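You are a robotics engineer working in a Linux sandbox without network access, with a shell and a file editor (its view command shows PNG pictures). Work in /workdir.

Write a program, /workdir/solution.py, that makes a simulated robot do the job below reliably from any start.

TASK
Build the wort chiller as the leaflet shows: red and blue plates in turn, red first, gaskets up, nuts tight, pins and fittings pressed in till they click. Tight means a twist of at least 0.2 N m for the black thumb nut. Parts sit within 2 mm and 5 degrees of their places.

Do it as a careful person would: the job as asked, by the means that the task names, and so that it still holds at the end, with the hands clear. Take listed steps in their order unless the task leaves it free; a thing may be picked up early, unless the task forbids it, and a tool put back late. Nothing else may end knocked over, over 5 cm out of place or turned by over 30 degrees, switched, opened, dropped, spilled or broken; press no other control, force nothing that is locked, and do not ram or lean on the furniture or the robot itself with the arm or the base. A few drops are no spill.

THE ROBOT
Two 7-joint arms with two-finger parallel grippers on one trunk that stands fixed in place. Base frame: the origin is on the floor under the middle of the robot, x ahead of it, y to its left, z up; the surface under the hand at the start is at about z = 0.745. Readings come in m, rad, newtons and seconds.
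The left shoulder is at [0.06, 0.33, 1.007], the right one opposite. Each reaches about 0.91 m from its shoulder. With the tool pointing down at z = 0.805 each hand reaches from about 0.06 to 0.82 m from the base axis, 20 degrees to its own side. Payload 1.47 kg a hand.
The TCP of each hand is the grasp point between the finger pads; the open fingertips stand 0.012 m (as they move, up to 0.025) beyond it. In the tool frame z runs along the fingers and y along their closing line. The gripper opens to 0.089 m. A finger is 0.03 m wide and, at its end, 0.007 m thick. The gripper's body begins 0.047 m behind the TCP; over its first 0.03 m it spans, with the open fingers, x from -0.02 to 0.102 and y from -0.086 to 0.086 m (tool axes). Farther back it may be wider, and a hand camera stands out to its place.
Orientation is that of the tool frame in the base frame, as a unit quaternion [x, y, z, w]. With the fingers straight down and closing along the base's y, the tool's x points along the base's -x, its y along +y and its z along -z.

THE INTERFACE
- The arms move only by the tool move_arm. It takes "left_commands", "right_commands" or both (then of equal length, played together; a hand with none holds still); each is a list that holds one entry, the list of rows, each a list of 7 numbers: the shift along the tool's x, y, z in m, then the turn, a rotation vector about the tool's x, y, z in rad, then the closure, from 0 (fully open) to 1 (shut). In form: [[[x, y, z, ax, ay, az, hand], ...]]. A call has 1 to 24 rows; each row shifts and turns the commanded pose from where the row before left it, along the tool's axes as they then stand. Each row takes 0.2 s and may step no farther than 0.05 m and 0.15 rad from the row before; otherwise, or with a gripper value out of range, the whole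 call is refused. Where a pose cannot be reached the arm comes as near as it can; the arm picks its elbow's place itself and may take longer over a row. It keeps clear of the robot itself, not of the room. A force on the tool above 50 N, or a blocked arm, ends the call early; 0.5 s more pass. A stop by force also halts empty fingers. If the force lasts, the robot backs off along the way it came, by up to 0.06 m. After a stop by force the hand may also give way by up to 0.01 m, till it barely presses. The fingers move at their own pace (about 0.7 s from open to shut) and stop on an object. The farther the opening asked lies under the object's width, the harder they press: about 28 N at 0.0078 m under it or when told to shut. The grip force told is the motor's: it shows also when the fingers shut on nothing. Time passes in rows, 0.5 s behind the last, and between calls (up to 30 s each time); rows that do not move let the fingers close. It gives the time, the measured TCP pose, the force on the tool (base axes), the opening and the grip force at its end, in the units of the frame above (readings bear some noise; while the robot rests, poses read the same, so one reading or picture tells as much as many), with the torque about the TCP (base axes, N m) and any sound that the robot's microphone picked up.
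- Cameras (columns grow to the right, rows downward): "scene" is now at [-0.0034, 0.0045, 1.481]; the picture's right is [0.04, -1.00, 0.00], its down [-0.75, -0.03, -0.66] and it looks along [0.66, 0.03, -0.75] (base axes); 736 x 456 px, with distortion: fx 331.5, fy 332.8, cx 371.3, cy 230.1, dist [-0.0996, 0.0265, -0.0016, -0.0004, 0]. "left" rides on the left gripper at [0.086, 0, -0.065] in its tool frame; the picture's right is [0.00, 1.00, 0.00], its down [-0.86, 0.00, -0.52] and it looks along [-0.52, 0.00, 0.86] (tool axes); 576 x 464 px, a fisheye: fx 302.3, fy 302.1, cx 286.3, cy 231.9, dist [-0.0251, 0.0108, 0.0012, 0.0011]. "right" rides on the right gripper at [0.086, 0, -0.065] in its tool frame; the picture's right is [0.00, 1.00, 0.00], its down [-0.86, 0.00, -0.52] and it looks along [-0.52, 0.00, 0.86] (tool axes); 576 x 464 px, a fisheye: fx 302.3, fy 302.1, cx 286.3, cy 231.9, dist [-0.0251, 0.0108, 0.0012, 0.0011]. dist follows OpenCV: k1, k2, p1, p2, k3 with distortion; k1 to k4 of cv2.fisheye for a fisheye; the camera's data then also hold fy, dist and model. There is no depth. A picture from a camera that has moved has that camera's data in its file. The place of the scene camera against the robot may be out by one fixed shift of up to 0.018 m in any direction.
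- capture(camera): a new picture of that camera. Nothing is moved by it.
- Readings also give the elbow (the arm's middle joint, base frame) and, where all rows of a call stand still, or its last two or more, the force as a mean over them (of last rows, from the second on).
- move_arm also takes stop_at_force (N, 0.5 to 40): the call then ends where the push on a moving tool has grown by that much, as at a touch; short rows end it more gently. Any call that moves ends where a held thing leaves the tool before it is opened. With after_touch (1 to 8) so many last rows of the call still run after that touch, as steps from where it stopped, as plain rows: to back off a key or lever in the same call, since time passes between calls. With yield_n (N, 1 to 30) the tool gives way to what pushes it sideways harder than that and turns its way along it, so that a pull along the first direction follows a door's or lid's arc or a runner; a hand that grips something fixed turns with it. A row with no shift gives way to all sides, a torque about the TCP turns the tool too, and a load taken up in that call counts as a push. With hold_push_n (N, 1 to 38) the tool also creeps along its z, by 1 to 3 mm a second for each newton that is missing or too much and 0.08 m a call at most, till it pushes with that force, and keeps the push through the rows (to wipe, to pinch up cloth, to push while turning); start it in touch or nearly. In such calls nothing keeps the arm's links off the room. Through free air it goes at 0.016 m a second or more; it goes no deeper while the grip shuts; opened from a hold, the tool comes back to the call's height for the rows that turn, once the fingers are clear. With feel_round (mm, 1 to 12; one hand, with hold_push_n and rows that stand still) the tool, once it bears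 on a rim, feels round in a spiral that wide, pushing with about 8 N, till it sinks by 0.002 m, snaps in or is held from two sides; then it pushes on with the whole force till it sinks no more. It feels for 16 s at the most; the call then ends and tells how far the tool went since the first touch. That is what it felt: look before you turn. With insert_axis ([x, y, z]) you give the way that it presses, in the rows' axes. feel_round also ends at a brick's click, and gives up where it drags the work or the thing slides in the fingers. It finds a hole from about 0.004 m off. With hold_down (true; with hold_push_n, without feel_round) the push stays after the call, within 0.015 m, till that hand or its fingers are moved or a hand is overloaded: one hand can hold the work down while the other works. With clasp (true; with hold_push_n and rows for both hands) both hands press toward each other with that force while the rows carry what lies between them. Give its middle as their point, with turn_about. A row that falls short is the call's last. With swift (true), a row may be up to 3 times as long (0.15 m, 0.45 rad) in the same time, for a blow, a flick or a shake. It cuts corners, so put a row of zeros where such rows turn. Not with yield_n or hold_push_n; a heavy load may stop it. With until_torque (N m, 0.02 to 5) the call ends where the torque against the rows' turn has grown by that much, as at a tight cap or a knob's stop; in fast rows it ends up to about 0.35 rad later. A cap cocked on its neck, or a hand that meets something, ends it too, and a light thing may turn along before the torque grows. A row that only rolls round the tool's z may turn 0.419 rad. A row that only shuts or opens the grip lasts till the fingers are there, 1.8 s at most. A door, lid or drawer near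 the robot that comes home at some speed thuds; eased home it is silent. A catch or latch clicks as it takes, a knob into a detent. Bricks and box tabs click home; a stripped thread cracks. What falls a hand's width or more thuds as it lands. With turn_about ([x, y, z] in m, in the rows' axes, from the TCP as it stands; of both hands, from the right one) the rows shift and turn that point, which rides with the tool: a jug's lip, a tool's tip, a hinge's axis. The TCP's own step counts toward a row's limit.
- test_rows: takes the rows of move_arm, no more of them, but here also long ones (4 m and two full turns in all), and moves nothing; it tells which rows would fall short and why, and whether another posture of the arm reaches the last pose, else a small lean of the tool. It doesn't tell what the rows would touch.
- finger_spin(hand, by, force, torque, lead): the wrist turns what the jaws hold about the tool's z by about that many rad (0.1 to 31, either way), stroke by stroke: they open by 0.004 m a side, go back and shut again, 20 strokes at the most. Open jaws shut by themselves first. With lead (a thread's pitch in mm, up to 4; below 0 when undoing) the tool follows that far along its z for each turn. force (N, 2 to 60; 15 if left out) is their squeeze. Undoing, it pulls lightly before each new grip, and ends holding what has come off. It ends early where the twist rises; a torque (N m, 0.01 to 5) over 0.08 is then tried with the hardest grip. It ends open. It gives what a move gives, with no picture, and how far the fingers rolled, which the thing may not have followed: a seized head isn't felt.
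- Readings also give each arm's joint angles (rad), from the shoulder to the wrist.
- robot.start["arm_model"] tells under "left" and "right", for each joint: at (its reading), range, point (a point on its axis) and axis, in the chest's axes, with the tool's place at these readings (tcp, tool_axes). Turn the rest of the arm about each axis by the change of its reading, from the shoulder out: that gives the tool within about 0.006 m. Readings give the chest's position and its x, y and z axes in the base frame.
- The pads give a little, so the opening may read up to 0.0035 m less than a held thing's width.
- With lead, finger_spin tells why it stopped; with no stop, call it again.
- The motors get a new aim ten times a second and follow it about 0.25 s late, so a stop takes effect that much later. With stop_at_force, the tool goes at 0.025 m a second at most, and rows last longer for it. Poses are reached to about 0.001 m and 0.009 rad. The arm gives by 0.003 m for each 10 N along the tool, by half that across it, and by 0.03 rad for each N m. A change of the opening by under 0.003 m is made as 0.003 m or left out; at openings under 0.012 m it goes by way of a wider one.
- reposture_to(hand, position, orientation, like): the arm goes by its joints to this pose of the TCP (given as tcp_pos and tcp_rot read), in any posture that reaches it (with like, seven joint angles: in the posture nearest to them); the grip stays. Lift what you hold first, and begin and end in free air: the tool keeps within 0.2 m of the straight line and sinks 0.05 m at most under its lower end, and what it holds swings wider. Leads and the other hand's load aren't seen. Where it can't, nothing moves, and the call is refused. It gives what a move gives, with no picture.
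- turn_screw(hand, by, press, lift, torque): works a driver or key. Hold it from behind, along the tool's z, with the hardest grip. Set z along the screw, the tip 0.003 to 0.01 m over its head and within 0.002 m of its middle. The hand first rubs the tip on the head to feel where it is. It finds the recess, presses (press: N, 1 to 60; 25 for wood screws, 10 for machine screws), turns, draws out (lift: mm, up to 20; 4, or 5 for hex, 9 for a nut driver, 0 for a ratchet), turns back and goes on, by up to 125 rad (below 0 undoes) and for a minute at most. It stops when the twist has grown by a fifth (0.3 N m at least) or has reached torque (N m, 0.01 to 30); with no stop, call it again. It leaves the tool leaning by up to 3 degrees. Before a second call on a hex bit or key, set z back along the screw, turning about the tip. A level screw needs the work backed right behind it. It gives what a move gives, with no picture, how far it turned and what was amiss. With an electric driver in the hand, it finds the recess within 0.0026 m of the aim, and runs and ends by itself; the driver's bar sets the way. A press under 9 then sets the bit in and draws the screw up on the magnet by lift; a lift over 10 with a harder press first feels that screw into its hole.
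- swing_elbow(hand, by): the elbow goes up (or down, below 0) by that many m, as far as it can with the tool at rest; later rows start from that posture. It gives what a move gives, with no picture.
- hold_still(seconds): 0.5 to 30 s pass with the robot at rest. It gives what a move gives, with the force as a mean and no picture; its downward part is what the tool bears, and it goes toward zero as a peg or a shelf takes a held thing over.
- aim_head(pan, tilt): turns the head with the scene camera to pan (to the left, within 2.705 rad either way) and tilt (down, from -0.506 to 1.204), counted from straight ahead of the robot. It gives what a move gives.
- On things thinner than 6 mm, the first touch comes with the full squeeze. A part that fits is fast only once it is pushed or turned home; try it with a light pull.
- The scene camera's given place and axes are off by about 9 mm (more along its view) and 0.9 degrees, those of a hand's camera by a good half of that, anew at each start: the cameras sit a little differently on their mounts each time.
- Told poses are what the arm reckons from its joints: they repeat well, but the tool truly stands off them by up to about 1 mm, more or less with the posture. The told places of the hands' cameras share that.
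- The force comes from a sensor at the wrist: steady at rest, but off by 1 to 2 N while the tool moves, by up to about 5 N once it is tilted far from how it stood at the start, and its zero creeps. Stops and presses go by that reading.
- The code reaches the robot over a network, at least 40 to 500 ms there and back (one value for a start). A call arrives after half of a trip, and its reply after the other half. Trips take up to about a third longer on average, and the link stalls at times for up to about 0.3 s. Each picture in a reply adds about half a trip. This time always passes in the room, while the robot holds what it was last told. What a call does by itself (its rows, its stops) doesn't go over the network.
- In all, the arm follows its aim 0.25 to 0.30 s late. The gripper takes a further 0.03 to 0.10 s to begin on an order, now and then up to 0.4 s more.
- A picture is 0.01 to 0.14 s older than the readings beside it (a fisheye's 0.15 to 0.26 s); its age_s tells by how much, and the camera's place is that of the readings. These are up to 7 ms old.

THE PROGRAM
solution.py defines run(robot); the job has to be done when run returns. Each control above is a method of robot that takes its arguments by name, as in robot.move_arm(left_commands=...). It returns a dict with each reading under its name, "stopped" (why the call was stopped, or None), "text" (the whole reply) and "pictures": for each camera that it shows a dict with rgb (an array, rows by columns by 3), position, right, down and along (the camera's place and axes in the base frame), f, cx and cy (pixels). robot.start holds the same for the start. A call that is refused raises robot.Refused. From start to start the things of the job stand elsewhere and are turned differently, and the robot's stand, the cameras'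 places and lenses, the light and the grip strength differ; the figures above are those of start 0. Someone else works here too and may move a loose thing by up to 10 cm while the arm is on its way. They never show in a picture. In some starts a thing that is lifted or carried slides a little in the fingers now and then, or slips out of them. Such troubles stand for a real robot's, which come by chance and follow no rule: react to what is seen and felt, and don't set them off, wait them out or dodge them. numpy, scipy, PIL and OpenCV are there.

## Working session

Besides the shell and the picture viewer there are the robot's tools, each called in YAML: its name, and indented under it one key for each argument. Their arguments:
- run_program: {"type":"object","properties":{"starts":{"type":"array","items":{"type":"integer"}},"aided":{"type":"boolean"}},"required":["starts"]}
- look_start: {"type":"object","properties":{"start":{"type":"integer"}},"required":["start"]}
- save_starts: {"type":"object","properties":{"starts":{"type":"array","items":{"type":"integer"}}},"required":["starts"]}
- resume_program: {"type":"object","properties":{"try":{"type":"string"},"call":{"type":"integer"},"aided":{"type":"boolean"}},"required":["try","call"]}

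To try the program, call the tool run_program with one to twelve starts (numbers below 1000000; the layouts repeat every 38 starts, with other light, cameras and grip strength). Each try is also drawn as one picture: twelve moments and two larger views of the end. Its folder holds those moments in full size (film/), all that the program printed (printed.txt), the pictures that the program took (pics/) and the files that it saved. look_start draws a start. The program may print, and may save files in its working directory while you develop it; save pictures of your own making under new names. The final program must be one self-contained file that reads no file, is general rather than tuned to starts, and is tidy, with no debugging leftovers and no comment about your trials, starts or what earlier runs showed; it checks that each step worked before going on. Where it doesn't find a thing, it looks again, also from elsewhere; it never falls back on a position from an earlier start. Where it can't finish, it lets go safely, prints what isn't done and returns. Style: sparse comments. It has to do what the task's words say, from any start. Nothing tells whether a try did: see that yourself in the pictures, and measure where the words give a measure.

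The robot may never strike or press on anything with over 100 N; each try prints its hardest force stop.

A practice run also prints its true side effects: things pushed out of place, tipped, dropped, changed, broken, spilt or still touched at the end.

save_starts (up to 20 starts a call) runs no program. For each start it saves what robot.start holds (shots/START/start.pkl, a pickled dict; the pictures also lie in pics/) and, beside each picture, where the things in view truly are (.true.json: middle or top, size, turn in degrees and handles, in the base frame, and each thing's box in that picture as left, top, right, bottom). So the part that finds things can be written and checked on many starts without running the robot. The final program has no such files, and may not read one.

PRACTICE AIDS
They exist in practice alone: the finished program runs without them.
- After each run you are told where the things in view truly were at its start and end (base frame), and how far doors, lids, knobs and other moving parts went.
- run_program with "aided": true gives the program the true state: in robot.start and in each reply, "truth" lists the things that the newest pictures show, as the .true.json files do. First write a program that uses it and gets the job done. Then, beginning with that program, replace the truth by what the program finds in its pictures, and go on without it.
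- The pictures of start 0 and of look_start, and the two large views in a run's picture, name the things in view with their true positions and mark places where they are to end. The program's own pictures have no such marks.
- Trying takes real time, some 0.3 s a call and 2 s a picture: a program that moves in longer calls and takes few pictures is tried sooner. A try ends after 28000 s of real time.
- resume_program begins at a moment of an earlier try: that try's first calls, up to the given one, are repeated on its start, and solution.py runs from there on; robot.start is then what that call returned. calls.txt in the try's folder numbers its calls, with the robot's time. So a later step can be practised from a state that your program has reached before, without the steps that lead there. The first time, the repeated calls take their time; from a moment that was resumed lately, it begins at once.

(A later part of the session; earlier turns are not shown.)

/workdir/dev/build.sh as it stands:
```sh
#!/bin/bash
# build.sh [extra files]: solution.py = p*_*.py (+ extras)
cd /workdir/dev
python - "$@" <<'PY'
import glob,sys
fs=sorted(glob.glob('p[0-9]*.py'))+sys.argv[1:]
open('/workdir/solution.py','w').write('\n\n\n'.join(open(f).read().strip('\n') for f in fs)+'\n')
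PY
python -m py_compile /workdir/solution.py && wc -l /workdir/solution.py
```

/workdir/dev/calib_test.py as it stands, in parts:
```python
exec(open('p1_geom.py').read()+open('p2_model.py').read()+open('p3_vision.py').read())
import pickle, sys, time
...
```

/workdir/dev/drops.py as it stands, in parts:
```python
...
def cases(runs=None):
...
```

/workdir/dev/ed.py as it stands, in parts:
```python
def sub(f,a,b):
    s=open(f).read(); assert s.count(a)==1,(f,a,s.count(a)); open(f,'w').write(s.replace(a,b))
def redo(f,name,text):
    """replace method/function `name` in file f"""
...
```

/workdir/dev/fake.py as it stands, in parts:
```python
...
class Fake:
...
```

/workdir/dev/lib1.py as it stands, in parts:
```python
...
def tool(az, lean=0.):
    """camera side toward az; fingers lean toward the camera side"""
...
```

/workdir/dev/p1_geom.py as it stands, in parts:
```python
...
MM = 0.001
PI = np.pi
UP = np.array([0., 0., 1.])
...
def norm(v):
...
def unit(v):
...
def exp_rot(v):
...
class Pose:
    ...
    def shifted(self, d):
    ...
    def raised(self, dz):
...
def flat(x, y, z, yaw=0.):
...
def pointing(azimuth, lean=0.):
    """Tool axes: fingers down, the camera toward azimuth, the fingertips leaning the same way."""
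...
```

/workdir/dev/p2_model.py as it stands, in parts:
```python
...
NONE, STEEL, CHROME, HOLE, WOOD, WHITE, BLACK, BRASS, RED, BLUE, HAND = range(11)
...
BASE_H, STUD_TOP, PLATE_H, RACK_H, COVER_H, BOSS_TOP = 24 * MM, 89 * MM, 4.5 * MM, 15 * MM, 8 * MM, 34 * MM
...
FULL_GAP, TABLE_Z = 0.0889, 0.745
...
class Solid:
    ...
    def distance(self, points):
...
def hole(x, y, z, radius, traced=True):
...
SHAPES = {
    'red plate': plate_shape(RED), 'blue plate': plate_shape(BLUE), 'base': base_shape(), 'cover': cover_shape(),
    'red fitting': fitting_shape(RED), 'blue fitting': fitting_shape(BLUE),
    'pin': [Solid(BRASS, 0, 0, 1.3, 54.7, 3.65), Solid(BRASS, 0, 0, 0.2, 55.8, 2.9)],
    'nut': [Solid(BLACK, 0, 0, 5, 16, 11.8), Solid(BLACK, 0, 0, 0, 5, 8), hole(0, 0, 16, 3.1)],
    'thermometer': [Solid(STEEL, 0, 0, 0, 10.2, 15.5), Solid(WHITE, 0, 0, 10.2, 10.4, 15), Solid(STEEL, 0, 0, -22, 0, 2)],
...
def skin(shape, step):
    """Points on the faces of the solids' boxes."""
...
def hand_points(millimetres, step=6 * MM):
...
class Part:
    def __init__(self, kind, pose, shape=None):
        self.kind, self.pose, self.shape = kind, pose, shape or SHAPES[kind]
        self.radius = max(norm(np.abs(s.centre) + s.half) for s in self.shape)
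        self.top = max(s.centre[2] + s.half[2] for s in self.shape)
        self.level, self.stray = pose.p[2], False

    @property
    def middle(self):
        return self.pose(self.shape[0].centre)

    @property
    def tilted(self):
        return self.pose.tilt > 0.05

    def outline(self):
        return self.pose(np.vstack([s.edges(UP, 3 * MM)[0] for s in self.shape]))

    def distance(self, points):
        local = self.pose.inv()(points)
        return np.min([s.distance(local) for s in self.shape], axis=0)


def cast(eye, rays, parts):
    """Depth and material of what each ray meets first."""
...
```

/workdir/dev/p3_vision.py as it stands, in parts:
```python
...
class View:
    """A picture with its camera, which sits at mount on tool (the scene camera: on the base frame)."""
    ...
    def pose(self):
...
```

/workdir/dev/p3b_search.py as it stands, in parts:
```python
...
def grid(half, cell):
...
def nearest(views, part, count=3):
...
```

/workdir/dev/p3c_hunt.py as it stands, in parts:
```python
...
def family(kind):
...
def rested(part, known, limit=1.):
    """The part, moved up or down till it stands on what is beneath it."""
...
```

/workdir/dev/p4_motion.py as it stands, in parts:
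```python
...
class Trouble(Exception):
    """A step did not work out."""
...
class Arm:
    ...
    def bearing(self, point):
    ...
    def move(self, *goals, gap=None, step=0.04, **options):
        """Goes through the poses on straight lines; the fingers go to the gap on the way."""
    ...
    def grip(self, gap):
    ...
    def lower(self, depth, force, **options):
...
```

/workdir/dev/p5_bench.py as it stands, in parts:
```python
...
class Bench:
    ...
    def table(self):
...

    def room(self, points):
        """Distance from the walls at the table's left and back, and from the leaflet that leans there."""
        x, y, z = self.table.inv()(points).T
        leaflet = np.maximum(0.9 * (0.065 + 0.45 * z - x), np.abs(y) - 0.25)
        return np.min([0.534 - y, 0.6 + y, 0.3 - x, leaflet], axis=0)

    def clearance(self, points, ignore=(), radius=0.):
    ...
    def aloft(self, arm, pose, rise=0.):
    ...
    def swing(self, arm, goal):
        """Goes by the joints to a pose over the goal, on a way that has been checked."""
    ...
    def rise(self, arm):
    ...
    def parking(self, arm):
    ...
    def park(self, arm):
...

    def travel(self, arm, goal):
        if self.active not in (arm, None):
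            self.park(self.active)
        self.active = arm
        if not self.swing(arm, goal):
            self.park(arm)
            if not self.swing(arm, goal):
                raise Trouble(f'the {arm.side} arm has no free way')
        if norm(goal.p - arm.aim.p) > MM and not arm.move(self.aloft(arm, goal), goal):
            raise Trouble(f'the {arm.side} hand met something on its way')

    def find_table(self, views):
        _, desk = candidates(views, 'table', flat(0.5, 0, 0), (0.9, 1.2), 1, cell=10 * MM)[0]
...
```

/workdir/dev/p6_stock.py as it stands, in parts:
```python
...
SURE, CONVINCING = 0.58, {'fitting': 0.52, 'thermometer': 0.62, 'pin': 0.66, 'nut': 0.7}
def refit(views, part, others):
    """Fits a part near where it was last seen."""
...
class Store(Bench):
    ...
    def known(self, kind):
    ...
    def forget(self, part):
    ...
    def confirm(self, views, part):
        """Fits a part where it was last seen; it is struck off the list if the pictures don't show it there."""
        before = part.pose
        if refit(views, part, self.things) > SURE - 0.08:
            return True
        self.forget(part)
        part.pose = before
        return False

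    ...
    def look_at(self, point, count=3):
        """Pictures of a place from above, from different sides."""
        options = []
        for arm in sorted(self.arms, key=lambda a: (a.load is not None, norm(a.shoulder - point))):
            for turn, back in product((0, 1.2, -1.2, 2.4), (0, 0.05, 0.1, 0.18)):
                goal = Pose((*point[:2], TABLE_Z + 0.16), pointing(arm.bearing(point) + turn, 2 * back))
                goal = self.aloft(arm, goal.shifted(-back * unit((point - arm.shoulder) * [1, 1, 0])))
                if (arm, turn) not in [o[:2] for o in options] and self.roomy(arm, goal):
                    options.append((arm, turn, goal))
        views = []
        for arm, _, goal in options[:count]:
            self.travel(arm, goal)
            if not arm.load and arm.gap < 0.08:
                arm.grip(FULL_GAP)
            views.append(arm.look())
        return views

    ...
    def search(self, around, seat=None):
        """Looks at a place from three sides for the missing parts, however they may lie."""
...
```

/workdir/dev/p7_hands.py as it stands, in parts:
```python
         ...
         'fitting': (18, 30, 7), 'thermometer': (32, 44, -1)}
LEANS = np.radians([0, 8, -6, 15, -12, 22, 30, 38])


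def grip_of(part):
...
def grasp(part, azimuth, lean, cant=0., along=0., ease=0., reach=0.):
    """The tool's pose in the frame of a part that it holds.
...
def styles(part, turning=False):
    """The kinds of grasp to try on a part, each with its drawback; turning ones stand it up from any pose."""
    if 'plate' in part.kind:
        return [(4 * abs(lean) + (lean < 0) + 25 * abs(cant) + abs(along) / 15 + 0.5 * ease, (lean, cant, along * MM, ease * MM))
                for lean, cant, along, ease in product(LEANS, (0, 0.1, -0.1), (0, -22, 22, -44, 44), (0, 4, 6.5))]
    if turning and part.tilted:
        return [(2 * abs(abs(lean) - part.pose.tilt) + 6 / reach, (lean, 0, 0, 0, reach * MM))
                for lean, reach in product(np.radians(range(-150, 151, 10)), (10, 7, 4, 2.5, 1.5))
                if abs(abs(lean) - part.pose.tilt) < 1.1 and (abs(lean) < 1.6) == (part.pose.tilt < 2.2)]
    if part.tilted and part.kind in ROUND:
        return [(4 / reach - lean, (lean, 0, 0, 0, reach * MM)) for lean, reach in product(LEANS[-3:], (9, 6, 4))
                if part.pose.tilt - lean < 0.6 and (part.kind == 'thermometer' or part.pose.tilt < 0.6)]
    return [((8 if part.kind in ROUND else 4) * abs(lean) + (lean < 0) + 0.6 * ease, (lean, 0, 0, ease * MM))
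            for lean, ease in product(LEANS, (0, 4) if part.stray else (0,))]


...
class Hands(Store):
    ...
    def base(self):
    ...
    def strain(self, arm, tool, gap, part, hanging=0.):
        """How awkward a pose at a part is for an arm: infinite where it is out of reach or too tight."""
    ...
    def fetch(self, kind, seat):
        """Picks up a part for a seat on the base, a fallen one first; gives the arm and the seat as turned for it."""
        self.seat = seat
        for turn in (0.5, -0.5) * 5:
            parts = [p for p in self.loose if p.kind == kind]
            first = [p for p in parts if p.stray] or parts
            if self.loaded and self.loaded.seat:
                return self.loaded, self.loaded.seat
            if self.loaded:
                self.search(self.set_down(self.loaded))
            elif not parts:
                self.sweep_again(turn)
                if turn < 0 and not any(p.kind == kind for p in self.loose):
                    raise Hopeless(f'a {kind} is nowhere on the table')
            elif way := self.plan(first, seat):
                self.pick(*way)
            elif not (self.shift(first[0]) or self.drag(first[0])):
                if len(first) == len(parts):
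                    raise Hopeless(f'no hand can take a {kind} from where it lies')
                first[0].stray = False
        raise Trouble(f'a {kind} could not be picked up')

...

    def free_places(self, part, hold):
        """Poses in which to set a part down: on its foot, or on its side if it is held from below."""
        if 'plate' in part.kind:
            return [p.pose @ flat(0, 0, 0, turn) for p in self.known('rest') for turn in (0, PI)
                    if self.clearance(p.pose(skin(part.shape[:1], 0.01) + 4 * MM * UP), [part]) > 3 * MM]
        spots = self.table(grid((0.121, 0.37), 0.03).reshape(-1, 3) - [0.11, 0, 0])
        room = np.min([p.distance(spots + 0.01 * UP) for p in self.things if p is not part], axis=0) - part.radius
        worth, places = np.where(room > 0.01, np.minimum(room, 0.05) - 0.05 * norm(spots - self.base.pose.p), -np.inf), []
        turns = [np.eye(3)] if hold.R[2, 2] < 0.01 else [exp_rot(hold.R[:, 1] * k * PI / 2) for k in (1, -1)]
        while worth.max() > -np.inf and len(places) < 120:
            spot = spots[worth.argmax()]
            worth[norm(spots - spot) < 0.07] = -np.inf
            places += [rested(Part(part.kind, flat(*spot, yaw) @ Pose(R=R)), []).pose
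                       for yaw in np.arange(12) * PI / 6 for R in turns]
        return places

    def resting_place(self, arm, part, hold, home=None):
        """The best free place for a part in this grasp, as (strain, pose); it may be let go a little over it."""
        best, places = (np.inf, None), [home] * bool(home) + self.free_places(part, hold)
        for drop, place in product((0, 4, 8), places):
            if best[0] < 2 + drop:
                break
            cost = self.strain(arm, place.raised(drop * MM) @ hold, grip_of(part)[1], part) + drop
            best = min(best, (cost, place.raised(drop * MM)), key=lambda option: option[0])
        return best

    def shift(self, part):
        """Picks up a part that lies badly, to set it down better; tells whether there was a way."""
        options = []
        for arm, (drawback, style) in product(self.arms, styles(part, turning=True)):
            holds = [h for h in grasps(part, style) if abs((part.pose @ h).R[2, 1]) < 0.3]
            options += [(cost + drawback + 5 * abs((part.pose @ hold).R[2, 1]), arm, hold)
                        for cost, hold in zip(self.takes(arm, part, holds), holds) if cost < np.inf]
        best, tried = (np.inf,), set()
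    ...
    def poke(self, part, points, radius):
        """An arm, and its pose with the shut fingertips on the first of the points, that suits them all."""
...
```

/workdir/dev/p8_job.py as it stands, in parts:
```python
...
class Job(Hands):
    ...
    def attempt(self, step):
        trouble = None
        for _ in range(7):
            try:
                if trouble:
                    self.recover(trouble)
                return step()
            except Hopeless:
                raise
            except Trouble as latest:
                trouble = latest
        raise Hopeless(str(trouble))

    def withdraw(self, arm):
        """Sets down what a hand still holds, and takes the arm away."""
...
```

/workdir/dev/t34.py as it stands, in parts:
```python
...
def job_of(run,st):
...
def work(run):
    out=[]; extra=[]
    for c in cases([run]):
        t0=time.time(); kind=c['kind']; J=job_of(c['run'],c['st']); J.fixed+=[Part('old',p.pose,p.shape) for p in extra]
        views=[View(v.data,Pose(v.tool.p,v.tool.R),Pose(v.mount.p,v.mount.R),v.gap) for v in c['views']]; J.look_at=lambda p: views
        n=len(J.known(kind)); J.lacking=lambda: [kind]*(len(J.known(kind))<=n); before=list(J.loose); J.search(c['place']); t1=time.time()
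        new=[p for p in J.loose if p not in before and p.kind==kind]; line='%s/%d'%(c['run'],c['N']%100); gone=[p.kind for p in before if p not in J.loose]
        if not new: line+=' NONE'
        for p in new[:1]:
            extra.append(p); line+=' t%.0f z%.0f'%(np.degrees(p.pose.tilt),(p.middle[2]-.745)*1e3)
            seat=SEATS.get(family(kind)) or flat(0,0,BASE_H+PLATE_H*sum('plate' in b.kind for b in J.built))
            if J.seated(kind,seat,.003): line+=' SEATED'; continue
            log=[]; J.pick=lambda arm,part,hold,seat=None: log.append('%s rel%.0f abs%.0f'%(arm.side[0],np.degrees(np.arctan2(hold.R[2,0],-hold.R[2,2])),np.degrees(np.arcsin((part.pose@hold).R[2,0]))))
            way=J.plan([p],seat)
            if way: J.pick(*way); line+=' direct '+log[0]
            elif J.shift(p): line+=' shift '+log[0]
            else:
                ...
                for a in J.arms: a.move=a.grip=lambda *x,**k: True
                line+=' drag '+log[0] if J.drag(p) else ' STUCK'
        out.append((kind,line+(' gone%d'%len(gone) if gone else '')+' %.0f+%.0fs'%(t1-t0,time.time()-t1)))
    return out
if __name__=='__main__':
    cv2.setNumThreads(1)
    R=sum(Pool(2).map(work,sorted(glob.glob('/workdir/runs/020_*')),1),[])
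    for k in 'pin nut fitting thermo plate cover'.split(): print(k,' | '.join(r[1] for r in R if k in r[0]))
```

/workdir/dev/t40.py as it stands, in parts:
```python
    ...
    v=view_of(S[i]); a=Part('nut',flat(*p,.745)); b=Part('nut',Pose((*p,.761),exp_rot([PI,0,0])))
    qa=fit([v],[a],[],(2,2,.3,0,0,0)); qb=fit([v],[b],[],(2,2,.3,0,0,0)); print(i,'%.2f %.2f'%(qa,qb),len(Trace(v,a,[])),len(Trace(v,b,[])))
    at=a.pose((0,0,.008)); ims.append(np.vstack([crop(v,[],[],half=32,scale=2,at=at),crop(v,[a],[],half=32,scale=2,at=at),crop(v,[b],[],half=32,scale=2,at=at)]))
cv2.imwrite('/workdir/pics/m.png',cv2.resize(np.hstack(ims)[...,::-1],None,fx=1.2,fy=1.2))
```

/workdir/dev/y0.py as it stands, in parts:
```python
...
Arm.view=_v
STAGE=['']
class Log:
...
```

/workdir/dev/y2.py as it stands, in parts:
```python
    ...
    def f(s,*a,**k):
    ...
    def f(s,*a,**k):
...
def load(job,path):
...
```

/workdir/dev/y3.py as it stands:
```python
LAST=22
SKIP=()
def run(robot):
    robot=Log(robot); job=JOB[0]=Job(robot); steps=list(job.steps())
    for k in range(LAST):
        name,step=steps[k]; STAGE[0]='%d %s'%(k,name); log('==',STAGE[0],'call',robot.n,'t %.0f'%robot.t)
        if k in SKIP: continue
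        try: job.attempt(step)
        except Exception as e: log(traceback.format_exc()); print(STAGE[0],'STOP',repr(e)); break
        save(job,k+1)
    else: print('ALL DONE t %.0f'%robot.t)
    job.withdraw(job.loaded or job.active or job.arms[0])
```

```bash
cd /workdir/dev; mkdir -p old7; cp p*.py old7/; cat > /tmp/e.py <<'E'
from ed import *
sub('p2_model.py',"hole(0, 0, 16, 3.1)],","hole(0, 0, 16, 3.1), hole(0, 0, 0, 3.1)],")
sub('p5_bench.py',"""    def room(self, points):""","""    @property
    def loaded(self):
        return next((arm for arm in self.arms if arm.load), None)

    def room(self, points):""")
sub('p7_hands.py',"""    @property
    def loaded(self):
        return next((arm for arm in self.arms if arm.load), None)

""","")
redo('p5_bench.py','travel','''
    def travel(self, arm, goal):
        if self.active not in (arm, None):
            self.park(self.active)
        self.active = arm
        ahead = self.parking(arm).p + 0.2 * self.table.R[:, 0] - 0.08 * UP
        stops = [Pose(p, pointing(arm.bearing(p))) for p in ((arm.aim.p + goal.p) / 2, ahead)] + [self.parking(arm)]
        if not (self.swing(arm, goal) or any(self.swing(arm, stop) and self.swing(arm, goal) for stop in stops)):
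            raise Trouble(f'the {arm.side} arm has no free way')
        if norm(goal.p - arm.aim.p) > MM and not arm.move(self.aloft(arm, goal), goal):
            raise Trouble(f'the {arm.side} hand met something on its way')
''')
sub('p6_stock.py',"for arm in sorted(self.arms, key=lambda a: (a.load is not None, norm(a.shoulder - point))):","for arm in [self.loaded] if self.loaded else sorted(self.arms, key=lambda a: norm(a.shoulder - point)):")
sub('p6_stock.py',"        if refit(views, part, self.things) > SURE - 0.08:","        if not nearest(views, part) or refit(views, part, self.things) > SURE - 0.08:")
sub('p7_hands.py',"LEANS = np.radians([0, 8, -6, 15, -12, 22, 30, 38])","""LEANS = np.radians([0, 8, -6, 15, -12, 22, 30, 38])
# the tilts (degrees) at which a part may be set down
STANDS = {'pin': (0, 90), 'cover': (0,), 'nut': (0, 90, 180), 'fitting': (0, 90), 'thermometer': (58, 70, 180)}""")
sub('p7_hands.py',"range(-150, 151, 10)","range(-170, 181, 10)")
redo('p7_hands.py','free_places','''
    def free_places(self, part, hold):
        """Poses in which a part can be set down from a grasp."""
        if 'plate' in part.kind:
            return [p.pose @ flat(0, 0, 0, turn) for p in self.known('rest') for turn in (0, PI)
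                    if self.clearance(p.pose(skin(part.shape[:1], 0.01) + 4 * MM * UP), [part]) > 3 * MM]
        room = np.min([p.distance(self.spots + 0.01 * UP) for p in self.things if p is not part], axis=0) - part.radius
        worth = np.where(room > 0.01, np.minimum(room, 0.05) - 0.05 * norm(self.spots - self.base.pose.p), -np.inf)
        chosen, places = [], []
        while worth.max() > -np.inf and len(chosen) < 10:
            chosen.append(self.spots[worth.argmax()])
            worth[norm(self.spots - chosen[-1]) < 0.07] = -np.inf
        for tilt in np.radians([t for stand in STANDS[family(part.kind)] for t in {stand, -stand}]):
            stand = rested(Part(part.kind, Pose(UP, exp_rot(hold.R[:, 1] * tilt))), []).pose
            if (stand @ hold)(hand_points(round(grip_of(part)[1] / MM)))[:, 2].min() > TABLE_Z - 6 * MM:
                places += [flat(*spot[:2], 0, yaw) @ stand for spot in chosen for yaw in np.arange(12) * PI / 6]
        return places
'''.replace('self.spots','spots').replace("        room = np.min","        spots = self.table(grid((0.121, 0.37), 0.03).reshape(-1, 3) - [0.11, 0, 0])\n        room = np.min"))
redo('p7_hands.py','resting_place','''
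    def resting_place(self, arm, part, hold, home=None):
        """The best free place for a part in this grasp, as (strain, pose); it may be let go a little over it.

        A part that can't be stood up yet is laid so that the next grasp can do that."""
        best, places, opening = (np.inf, None), [home] * bool(home) + self.free_places(part, hold), grip_of(part)[1]
        options = [(drop + 15 * round(place.tilt, 2), place.raised(drop * MM)) for place in places for drop in (0, 4, 8)]
        for drawback, place in sorted(options, key=lambda option: option[0]):
            if best[0] < drawback + 2:
                break
            cost = drawback + self.strain(arm, place @ hold, opening, part)
            if place.tilt > 0.05 and cost < best[0]:
                again = Pose(place(part.shape[0].centre) + 0.022 * UP, pointing(np.arctan2(*place.R[1::-1, 2]), -0.35))
                cost += 0.5 * self.strain(arm, again, opening, part)
            best = min(best, (cost, place), key=lambda option: option[0])
        return best
''')
redo('p7_hands.py','drag','''
    def drag(self, plate):
        """Draws a plate into the open with the fingertips on its top; tells whether there was a way."""
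        body = plate.pose(skin(plate.shape[:1], 8 * MM) * [1, 1, 0] + 4 * MM * UP)
        fingers = np.array([(x, y, 6) for x in (-16, 0, 16) for y in (-34, 34)]) * MM
        gap = lambda points: self.clearance(points, [plate, self.desk])
        options, first = [], min(gap(body), 0) - MM
        for yaw, length in product(plate.pose.yaw + np.arange(16) * PI / 8, (0.02, 0.035, 0.055, 0.085)):
            step = length * np.array([np.cos(yaw), np.sin(yaw), 0])
            end = flat(*(plate.middle + step)[:2], TABLE_Z, plate.pose.yaw)
            if self.desk.distance(end(fingers * [1.3, 1.3, 0])).max() < MM and min(
                    gap(body + t * step) for t in np.linspace(0.1, 1, 8)) > first:
                options.append((min(gap(end(fingers)), 0.015) + min(gap(body + step), 0.01) - 0.1 * length, step))
        top = plate.pose(UP * (PLATE_H + 0.018 * np.sin(plate.pose.tilt)))
        for _, step in sorted(options, key=lambda option: -option[0])[:6]:
            arm, touch = self.poke(plate, [top, top + step], 0.016)
            if arm:
                self.travel(arm, self.aloft(arm, touch))
                arm.grip(0)
                arm.move(touch.raised(0.025))
                arm.lower(0.045, 3)
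                arm.move(arm.aim.shifted(step), step=4 * MM, hold_push_n=7)
                self.rise(arm)
                self.forget(plate)
                self.search(plate.middle + step)
                return True
        return False
''')
sub('p7_hands.py',"elif not (self.shift(first[0]) or self.drag(first[0])):","elif not (self.shift(first[0]) or 'plate' in kind and self.drag(first[0])):")
sub('p8_job.py',"""            except Trouble as latest:
                trouble = latest
""","""            except Trouble as latest:
                if self.loaded and str(latest) == str(trouble):
                    self.loaded.seat = None
                trouble = latest
""")
sub('y0.py',"            t0=time.time()\n","            t0=time.time()\n            if t0-T0>CAP*60: raise Overtime()\n")
sub('y0.py',"STAGE=['']","STAGE=['']; T0=time.time(); CAP=100\nclass Overtime(Exception): pass")
E
python /tmp/e.py && sed -i "s/else ' STUCK'/else ' STUCK'/; s/line+=' drag '+log\[0\] if J.drag(p)/line+=' drag '+log[0] if 'plate' in kind and J.drag(p)/" t34.py && sed -i "s/            elif J.shift(p): line+=' shift '+log\[0\]/            elif J.shift(p): line+=' shift '+log[0]+' to%.0f'%np.degrees(J.resting_place(*held[0])[1].tilt)/; s/log=\[\]; J.pick=lambda arm,part,hold,seat=None: log.append(/log=[]; held=[]; J.pick=lambda arm,part,hold,seat=None: held.append((arm,part,hold)) or log.append(/" t34.py && time python t34.py
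```

```text
Traceback (most recent call last):
  File "/tmp/e.py", line 1, in <module>
    from ed import *
ModuleNotFoundError: No module named 'ed'
```

```bash
cd /workdir/dev; PYTHONPATH=. python /tmp/e.py && sed -i "s/line+=' drag '+log\[0\] if J.drag(p)/line+=' drag '+log[0] if 'plate' in kind and J.drag(p)/" t34.py && sed -i "s/            elif J.shift(p): line+=' shift '+log\[0\]/            elif J.shift(p): line+=' shift '+log[0]+' to%.0f'%np.degrees(J.resting_place(*held[0])[1].tilt)/; s/log=\[\]; J.pick=lambda arm,part,hold,seat=None: log.append(/log=[]; held=[]; J.pick=lambda arm,part,hold,seat=None: held.append((arm,part,hold)) or log.append(/" t34.py && time python t34.py
```

```text
pin 197/1 t0 z28 direct l rel0 abs0 2+0s | 197/2 t0 z28 direct l rel0 abs0 2+0s | 204/1 t0 z52 direct l rel0 abs0 2+0s | 204/2 t0 z28 direct l rel0 abs0 1+0s | 239/1 t0 z52 direct r rel0 abs0 2+0s | 239/2 t0 z52 direct r rel0 abs0 1+0s
nut 190/2 t0 z10 direct l rel0 abs0 8+0s | 190/3 t0 z10 direct l rel0 abs0 8+0s | 190/4 t48 z13 shift r rel50 abs2 to0 8+6s | 197/4 t0 z10 direct l rel0 abs0 7+0s | 197/5 t89 z11 shift l rel70 abs-19 to0 8+3s | 204/4 t180 z6 shift l rel120 abs-60 to90 7+30s | 204/5 t0 z10 direct l rel0 abs0 7+0s | 204/6 t0 z10 direct l rel0 abs0 7+0s | 211/2 t0 z10 direct l rel0 abs0 gone3 7+0s | 218/2 t0 z10 direct l rel0 abs0 gone1 7+0s | 218/3 t49 z13 shift l rel50 abs1 to0 7+5s | 225/2 t180 z6 STUCK 8+10s | 225/3 NONE 8+0s | 225/4 t180 z5 shift l rel-120 abs60 to90 7+24s | 232/2 t0 z10 direct l rel0 abs0 gone1 8+0s | 232/3 t50 z13 shift l rel-40 abs9 to0 gone1 9+4s | 232/4 t0 z10 direct l rel0 abs0 9+0s | 239/4 t0 z10 direct r rel0 abs0 7+0s | 239/5 NONE 7+0s | 239/6 t0 z10 direct r rel0 abs0 8+0s
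fitting 190/5 t0 z10 direct l rel8 abs8 2+1s | 190/6 t0 z10 direct l rel38 abs38 1+1s | 190/7 t90 z9 STUCK 2+2s | 197/7 t0 z10 STUCK 2+3s | 197/8 t0 z10 direct l rel0 abs0 2+0s | 197/9 t0 z10 direct l rel0 abs0 2+0s | 204/7 t92 z9 shift l rel70 abs-22 to0 2+3s | 204/8 t0 z10 direct l rel0 abs0 2+0s | 204/9 t90 z9 STUCK 2+2s | 211/5 NONE 1+0s | 211/6 t0 z10 direct l rel0 abs0 1+0s | 218/6 t0 z10 direct l rel0 abs0 2+0s | 218/7 t90 z9 STUCK 2+2s | 225/5 t92 z9 STUCK 1+3s | 225/6 t91 z9 STUCK 2+1s | 225/7 t0 z10 direct l rel0 abs0 2+0s | 232/5 t89 z8 shift l rel-90 abs-1 to90 2+3s | 232/6 t0 z10 direct l rel0 abs0 1+0s | 232/7 t0 z10 direct l rel0 abs0 2+0s | 239/7 t90 z9 STUCK 2+3s | 239/8 t0 z35 direct r rel0 abs0 2+0s | 239/9 t0 z34 direct r rel0 abs0 2+0s
thermo 190/1 t180 z4 shift l rel180 abs-0 to180 11+20s | 197/3 NONE 11+0s | 204/3 NONE 10+0s | 211/1 NONE gone1 9+0s | 218/1 t57 z16 STUCK gone1 9+4s | 225/1 t0 z27 direct l rel0 abs0 11+0s | 232/1 NONE 11+0s | 239/3 NONE 9+0s
plate 190/8 t29 z14 drag [-35.   5.] 8+23s | 190/9 t13 z19 direct r rel15 abs4 7+2s | 190/10 t0 z16 direct r rel15 abs15 7+0s | 197/10 t0 z25 direct l rel0 abs0 7+0s | 197/11 t6 z24 direct l rel8 abs8 8+1s | 197/12 t0 z16 shift l rel22 abs22 to0 7+4s | 204/10 t0 z28 direct l rel0 abs0 7+0s | 204/11 t0 z26 direct l rel0 abs0 7+0s | 204/12 t4 z23 direct l rel8 abs4 6+0s | 211/8 t0 z38 SEATED 9+0s | 211/9 t10 z34 direct r rel0 abs10 9+0s | 218/8 t28 z30 direct l rel15 abs-1 9+0s | 218/9 t22 z11 drag [-18.  -9.] 7+31s | 225/8 t0 z38 SEATED 11+0s | 225/9 t16 z64 direct l rel0 abs-16 10+0s | 225/10 t0 z17 direct r rel0 abs0 8+1s | 232/8 t47 z38 direct l rel8 abs21 9+0s | 232/9 t0 z20 shift r rel0 abs0 to0 9+10s | 239/10 t4 z31 direct r rel0 abs4 7+0s | 239/11 t11 z22 drag [-22.  27.] 7+15s
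cover 190/11 t29 z50 direct r rel8 abs7 10+0s | 197/13 t47 z66 direct l rel30 abs-17 10+0s | 204/13 t23 z71 direct l rel0 abs-23 10+0s | 211/11 t15 z17 direct r rel15 abs-0 gone1 8+0s | 218/11 t27 z51 direct r rel0 abs27 11+0s | 225/11 t0 z4 direct r rel8 abs8 9+0s | 232/11 t34 z73 direct l rel8 abs-8 12+0s | 239/13 t29 z53 direct r rel0 abs-29 8+0s
real	6m23.582s
user	12m1.573s
sys	0m8.457s
```

```bash
cd /workdir/dev; cat > t41.py <<'E'
from t34 import *
import pickle
def work(run):
    out=[]; extra=[]
    for c in cases([run]):
        kind=c['kind']; J=job_of(c['run'],c['st']); J.fixed+=[Part('old',p.pose,p.shape) for p in extra]
        views=[View(v.data,Pose(v.tool.p,v.tool.R),Pose(v.mount.p,v.mount.R),v.gap) for v in c['views']]; J.look_at=lambda p: views
        n=len(J.known(kind)); J.lacking=lambda: [kind]*(len(J.known(kind))<=n); before=list(J.loose); J.search(c['place'])
        new=[p for p in J.loose if p not in before and p.kind==kind]
        for p in new[:1]:
            extra.append(p); f=lambda ps:[(q.kind,q.pose.p,q.pose.R,q.level,q.stray,next((k for k in SHAPES if SHAPES[k] is q.shape),None)) for q in ps]
            out.append(dict(name='%s/%d'%(c['run'],c['N']%100),run=c['run'],loose=f(J.loose),built=f(J.built),fixed=f(J.fixed),desk=f([J.desk]),i=J.loose.index(p),arms=[a.side for a in J.arms],cruise=J.cruise))
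    return out
if __name__=='__main__':
    cv2.setNumThreads(1)
    pickle.dump(sum(Pool(2).map(work,sorted(glob.glob('/workdir/runs/020_*')),1),[]),open('found20.pkl','wb'))
E
time python t41.py
cat > t42.py <<'E'
from fake import *
F={c['name']:c for c in pickle.load(open('/workdir/dev/found20.pkl','rb'))}
def job(name,old=True):
    c=F[name]; J=Job(Fake(int(c['run'])%38))
    def g(ts):
        out=[]
        for kind,p,R,level,stray,sh in ts:
            if kind=='old' and not old: continue
            q=Part(kind,Pose(p,R),SHAPES[sh]); q.level,q.stray=level,stray; out.append(q)
        return out
    J.loose,J.built,J.fixed,(J.desk,)=(g(c[k]) for k in ('loose','built','fixed','desk')); J.arms=[a for a in J.arms if a.side in c['arms']]; J.active=J.arms[0]; J.cruise=c['cruise']
    return J,J.loose[c['i']]
def top(J,p,half=0.11,n=300):
    pts=grid((half,half),2*half/n)[...,[1,0,2]]*[-1,-1,0]+[*p.middle[:2],.745]; eye=p.middle+UP*50
    d,m=cast(eye,unit(pts.reshape(-1,3)-eye),J.things+[J.desk]); z=(eye[2]-d-.745).reshape(pts.shape[:2]); m=m.reshape(z.shape)
    col=np.array([(0,0,0),(150,150,150),(200,200,200),(30,30,30),(190,150,90),(255,255,255),(20,20,20),(220,190,40),(220,40,40),(40,60,220),(100,100,100)],float)[m]
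    col[(m==WHITE)&(z<.002)]=(235,235,220); col[J.room(pts.reshape(-1,3)).reshape(z.shape)<0]=(90,140,90)
    return np.ascontiguousarray(col.astype(np.uint8))
if __name__=='__main__':
    ims=[]
    for name in sys.argv[1:]:
        J,p=job(name); ims.append(cv2.putText(top(J,p)[:299,:299].copy(),name+' %.2f %.2f'%tuple(p.middle[:2]),(5,20),0,.6,(255,0,255),2))
    while len(ims)%4: ims.append(0*ims[0])
    cv2.imwrite('/workdir/pics/m.png',np.vstack([np.hstack(ims[i:i+4]) for i in range(0,len(ims),4)])[...,::-1])
E
python t42.py 190/7 197/7 204/9 218/7 225/5 225/6 239/7 225/2 218/1 190/8 218/9 239/11
```

```text
real	4m9.004s
user	7m31.880s
sys	0m7.012s
```

View /workdir/pics/m.png

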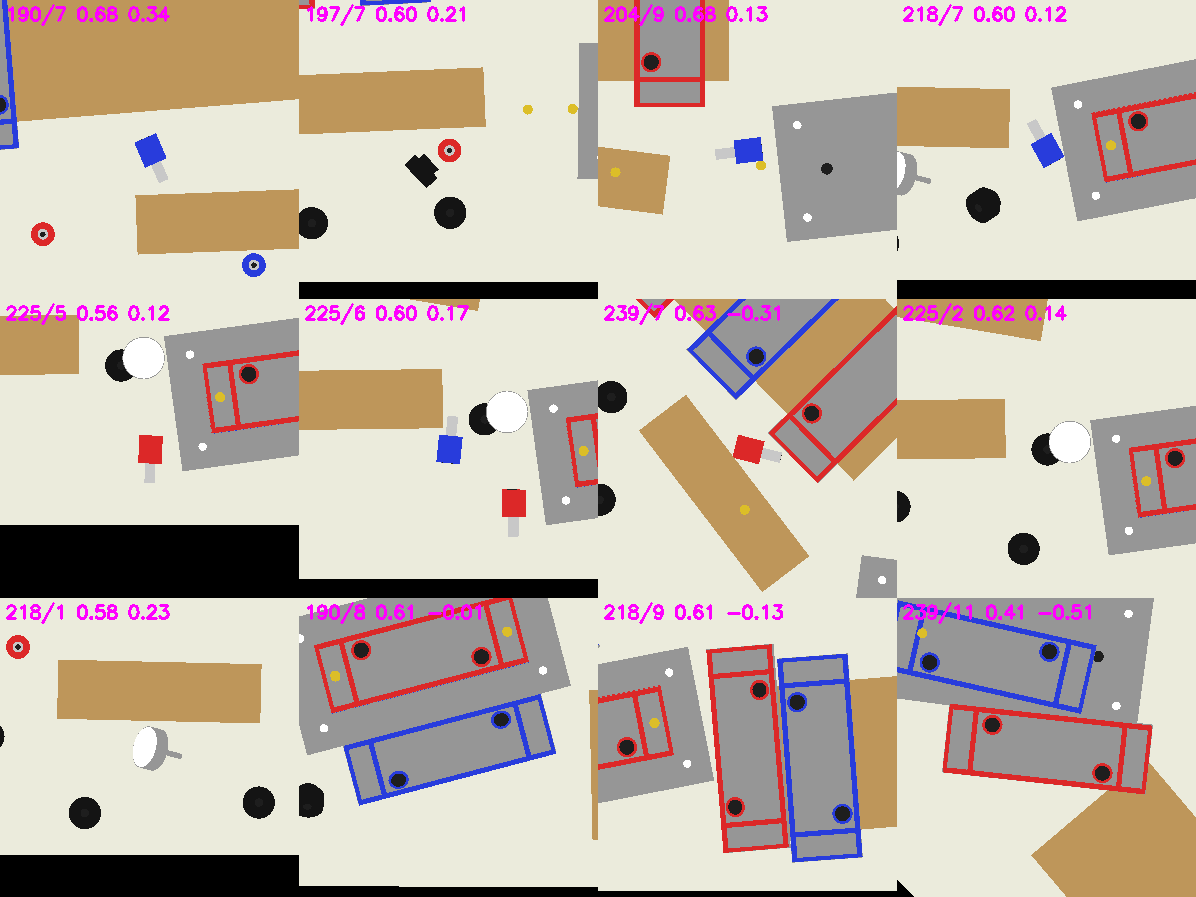

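```bash
cd /workdir/dev; echo "LAST=12; CAP=55" > z_12.py; ./build.sh y0.py y2.py y3.py y6.py z_12.py; python dry.py 27 | tail -3
```

```text
2015 /workdir/solution.py
ALL DONE t 0
moves 206 short [] 4s
```

run_program:
  starts: [27,30,32,34]

```text
start 27: the program ran to its end; ended at 841 s after 534 calls; force stops 0; side effects: none; picture: runs/023_start27/film.png
truly, at the start (base frame, m): chiller base middle [0.659, 0.018, 0.789], turned -83.0 degrees; red chiller plate middle [0.768, 0.216, 0.762], turned -5.0 degrees; blue chiller plate middle [0.643, -0.187, 0.762], turned -5.0 degrees; red chiller plate middle [0.783, 0.386, 0.762], turned -5.0 degrees; blue chiller plate middle [0.776, 0.301, 0.762], turned -5.0 degrees; red chiller plate middle [0.629, -0.357, 0.762], turned -5.0 degrees; blue chiller plate middle [0.622, -0.441, 0.762], turned -5.0 degrees; red chiller plate middle [0.636, -0.272, 0.762], turned -5.0 degrees; blue chiller plate middle [0.79, 0.47, 0.762], turned -5.0 degrees; chiller cover plate middle [0.793, -0.263, 0.762], turned -95.0 degrees; brass guide pin middle [0.633, 0.292, 0.779], turned -81.0 degrees; brass guide pin middle [0.642, 0.237, 0.779], turned -81.0 degrees; black thumb nut middle [0.58, 0.343, 0.753], turned -93.0 degrees; black thumb nut middle [0.554, 0.281, 0.753], turned -73.0 degrees; black thumb nut middle [0.557, 0.233, 0.753], turned -96.0 degrees; black thumb nut middle [0.558, 0.094, 0.753], turned -91.0 degrees
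truly, at the end (base frame, m): chiller base middle [0.658, 0.018, 0.789], turned -83.0 degrees; red chiller plate middle [0.659, 0.019, 0.771], turned -83.0 degrees; blue chiller plate middle [0.659, 0.019, 0.794], turned -83.0 degrees; red chiller plate middle [0.659, 0.018, 0.78], turned -83.0 degrees; blue chiller plate middle [0.659, 0.018, 0.776], turned -83.0 degrees; red chiller plate middle [0.659, 0.019, 0.789], turned -84.0 degrees; blue chiller plate middle [0.658, 0.019, 0.785], turned -83.0 degrees; red chiller plate middle [0.659, 0.019, 0.798], turned 97.0 degrees; blue chiller plate middle [0.659, 0.018, 0.803], turned -83.0 degrees; chiller cover plate middle [0.659, 0.019, 0.822], turned -83.0 degrees; brass guide pin middle [0.651, 0.083, 0.785], turned -84.0 degrees; brass guide pin middle [0.666, -0.046, 0.785], turned -82.0 degrees; black thumb nut middle [0.58, 0.343, 0.753], turned -93.0 degrees; black thumb nut middle [0.554, 0.281, 0.753], turned -73.0 degrees; black thumb nut middle [0.557, 0.233, 0.753], turned -96.0 degrees; black thumb nut middle [0.558, 0.094, 0.753], turned -91.0 degrees
2 a guide pin | the pin slipped out of the hand
4 plate 2 | the blue plate slipped out of the hand
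7 plate 5 | the red plate slipped out of the hand
9 plate 7 | the red plate slipped out of the hand
10 plate 8 | the blue plate slipped out of the hand
11 the cover | the cover slipped out of the hand
ALL DONE t 834

start 30: the program ran to its end; ended at 1024 s after 680 calls; force stops 0; side effects: pc top on the floor; picture: runs/023_start30/film.png
truly, at the start (base frame, m): chiller base middle [0.678, 0.006, 0.789], turned -83.0 degrees; red chiller plate middle [0.778, 0.196, 0.762], turned 0.0 degrees; blue chiller plate middle [0.593, -0.184, 0.762], turned 2.0 degrees; red chiller plate middle [0.778, 0.366, 0.762], turned 0.0 degrees; blue chiller plate middle [0.778, 0.281, 0.762], turned 0.0 degrees; red chiller plate middle [0.597, -0.354, 0.762], turned 2.0 degrees; blue chiller plate middle [0.599, -0.439, 0.762], turned 2.0 degrees; red chiller plate middle [0.595, -0.269, 0.762], turned 2.0 degrees; blue chiller plate middle [0.778, 0.451, 0.762], turned 0.0 degrees; chiller cover plate middle [0.774, -0.239, 0.762], turned -106.0 degrees; brass guide pin middle [0.619, 0.312, 0.779], turned -89.0 degrees; brass guide pin middle [0.62, 0.257, 0.779], turned -89.0 degrees; black thumb nut middle [0.554, 0.345, 0.753], turned -85.0 degrees; black thumb nut middle [0.555, 0.295, 0.753], turned -92.0 degrees; black thumb nut middle [0.56, 0.204, 0.753], turned -103.0 degrees; black thumb nut middle [0.55, 0.084, 0.753], turned -66.0 degrees
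truly, at the end (base frame, m): chiller base middle [0.678, 0.006, 0.789], turned -83.0 degrees; red chiller plate middle [0.678, 0.006, 0.789], turned -84.0 degrees; blue chiller plate middle [0.678, 0.006, 0.803], turned 96.0 degrees; red chiller plate middle [0.678, 0.006, 0.771], turned -84.0 degrees; blue chiller plate middle [0.678, 0.006, 0.776], turned -84.0 degrees; red chiller plate middle [0.678, 0.006, 0.78], turned 96.0 degrees; blue chiller plate middle [0.678, 0.006, 0.794], turned 96.0 degrees; red chiller plate middle [0.678, 0.006, 0.798], turned 96.0 degrees; blue chiller plate middle [0.678, 0.006, 0.785], turned -84.0 degrees; chiller cover plate middle [0.326, 0.0, 0.017], turned -97.0 degrees; brass guide pin middle [0.671, 0.071, 0.785], turned -78.0 degrees; brass guide pin middle [0.685, -0.059, 0.785], turned -83.0 degrees; black thumb nut middle [0.554, 0.345, 0.753], turned -85.0 degrees; black thumb nut middle [0.555, 0.295, 0.753], turned -92.0 degrees; black thumb nut middle [0.56, 0.204, 0.753], turned -103.0 degrees; black thumb nut middle [0.55, 0.084, 0.753], turned -66.0 degrees
1 a guide pin | the pin slipped out of the hand
4 plate 2 | the blue plate slipped out of the hand
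5 plate 3 | the red plate slipped out of the hand
8 plate 6 | the blue plate slipped out of the hand
10 plate 8 | the blue plate slipped out of the hand
11 the cover | the cover slipped out of the hand
11 the cover STOP Hopeless('a cover is nowhere on the table')

start 32: the program ran to its end; ended at 180 s after 99 calls; force stops 0; side effects: none; picture: runs/023_start32/film.png
truly, at the start (base frame, m): chiller base middle [0.592, 0.016, 0.789], turned -93.0 degrees; red chiller plate middle [0.768, 0.127, 0.762], turned -4.0 degrees; blue chiller plate middle [0.637, -0.17, 0.762], turned -9.0 degrees; red chiller plate middle [0.78, 0.296, 0.762], turned -4.0 degrees; blue chiller plate middle [0.774, 0.212, 0.762], turned -4.0 degrees; red chiller plate middle [0.611, -0.338, 0.762], turned -9.0 degrees; blue chiller plate middle [0.598, -0.422, 0.762], turned -9.0 degrees; red chiller plate middle [0.624, -0.254, 0.762], turned -9.0 degrees; blue chiller plate middle [0.786, 0.381, 0.762], turned -4.0 degrees; chiller cover plate middle [0.796, -0.183, 0.762], turned -82.0 degrees; brass guide pin middle [0.658, 0.31, 0.779], turned -96.0 degrees; brass guide pin middle [0.652, 0.255, 0.779], turned -96.0 degrees; black thumb nut middle [0.589, 0.325, 0.753], turned -75.0 degrees; black thumb nut middle [0.554, 0.271, 0.753], turned -53.0 degrees; black thumb nut middle [0.584, 0.204, 0.753], turned -83.0 degrees; black thumb nut middle [0.568, 0.159, 0.753], turned -76.0 degrees
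truly, at the end (base frame, m): chiller base middle [0.592, 0.016, 0.789], turned -93.0 degrees; red chiller plate middle [0.769, 0.127, 0.762], turned -4.0 degrees; blue chiller plate middle [0.637, -0.17, 0.762], turned -9.0 degrees; red chiller plate middle [0.78, 0.296, 0.762], turned -4.0 degrees; blue chiller plate middle [0.774, 0.212, 0.762], turned -4.0 degrees; red chiller plate middle [0.611, -0.338, 0.762], turned -9.0 degrees; blue chiller plate middle [0.598, -0.422, 0.762], turned -9.0 degrees; red chiller plate middle [0.624, -0.254, 0.762], turned -9.0 degrees; blue chiller plate middle [0.786, 0.381, 0.762], turned -4.0 degrees; chiller cover plate middle [0.796, -0.183, 0.762], turned -82.0 degrees; brass guide pin middle [0.69, 0.1, 0.752], turned -92.0 degrees; brass guide pin middle [0.596, 0.081, 0.785], turned -93.0 degrees; black thumb nut middle [0.589, 0.325, 0.753], turned -75.0 degrees; black thumb nut middle [0.554, 0.271, 0.753], turned -53.0 degrees; black thumb nut middle [0.584, 0.204, 0.753], turned -83.0 degrees; black thumb nut middle [0.568, 0.159, 0.753], turned -76.0 degrees
2 a guide pin | the pin slipped out of the hand
2 a guide pin STOP Hopeless('no hand can take a pin from where it lies')

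start 34: the program ran to its end; ended at 838 s after 487 calls; force stops 0; side effects: none; picture: runs/023_start34/film.png
truly, at the start (base frame, m): chiller base middle [0.683, 0.012, 0.789], turned -95.0 degrees; red chiller plate middle [0.766, 0.192, 0.762], turned 0.0 degrees; blue chiller plate middle [0.637, -0.197, 0.762], turned 2.0 degrees; red chiller plate middle [0.766, 0.362, 0.762], turned 0.0 degrees; blue chiller plate middle [0.766, 0.277, 0.762], turned 0.0 degrees; red chiller plate middle [0.644, -0.367, 0.762], turned 2.0 degrees; blue chiller plate middle [0.647, -0.452, 0.762], turned 2.0 degrees; red chiller plate middle [0.641, -0.282, 0.762], turned 2.0 degrees; blue chiller plate middle [0.766, 0.447, 0.762], turned 0.0 degrees; chiller cover plate middle [0.793, -0.269, 0.762], turned -86.0 degrees; brass guide pin middle [0.623, 0.271, 0.779], turned -92.0 degrees; brass guide pin middle [0.621, 0.216, 0.779], turned -92.0 degrees; black thumb nut middle [0.627, 0.328, 0.753], turned -71.0 degrees; black thumb nut middle [0.566, 0.324, 0.753], turned -96.0 degrees; black thumb nut middle [0.539, 0.219, 0.753], turned -85.0 degrees; black thumb nut middle [0.535, 0.146, 0.753], turned -86.0 degrees
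truly, at the end (base frame, m): chiller base middle [0.683, 0.012, 0.789], turned -95.0 degrees; red chiller plate middle [0.684, 0.011, 0.78], turned -95.0 degrees; blue chiller plate middle [0.684, 0.012, 0.794], turned 85.0 degrees; red chiller plate middle [0.683, 0.012, 0.771], turned -95.0 degrees; blue chiller plate middle [0.684, 0.012, 0.776], turned -95.0 degrees; red chiller plate middle [0.683, 0.012, 0.789], turned 85.0 degrees; blue chiller plate middle [0.683, 0.011, 0.785], turned -95.0 degrees; chiller cover plate middle [0.683, 0.012, 0.822], turned -95.0 degrees; brass guide pin middle [0.689, 0.076, 0.786], turned -95.0 degrees; brass guide pin middle [0.677, -0.053, 0.785], turned -94.0 degrees; black thumb nut middle [0.627, 0.328, 0.753], turned -71.0 degrees; black thumb nut middle [0.566, 0.324, 0.753], turned -96.0 degrees; black thumb nut middle [0.539, 0.219, 0.753], turned -85.0 degrees; black thumb nut middle [0.535, 0.146, 0.753], turned -86.0 degrees; red chiller connector middle [0.578, 0.457, 0.762], turned -118.0 degrees; blue chiller connector middle [0.571, 0.406, 0.762], turned -93.0 degrees
6 plate 4 | the blue plate slipped out of the hand
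7 plate 5 | the red plate slipped out of the hand
8 plate 6 | the blue plate slipped out of the hand
10 plate 8 | the blue plate slipped out of the hand
11 the cover | the cover slipped out of the hand
ALL DONE t 830
```

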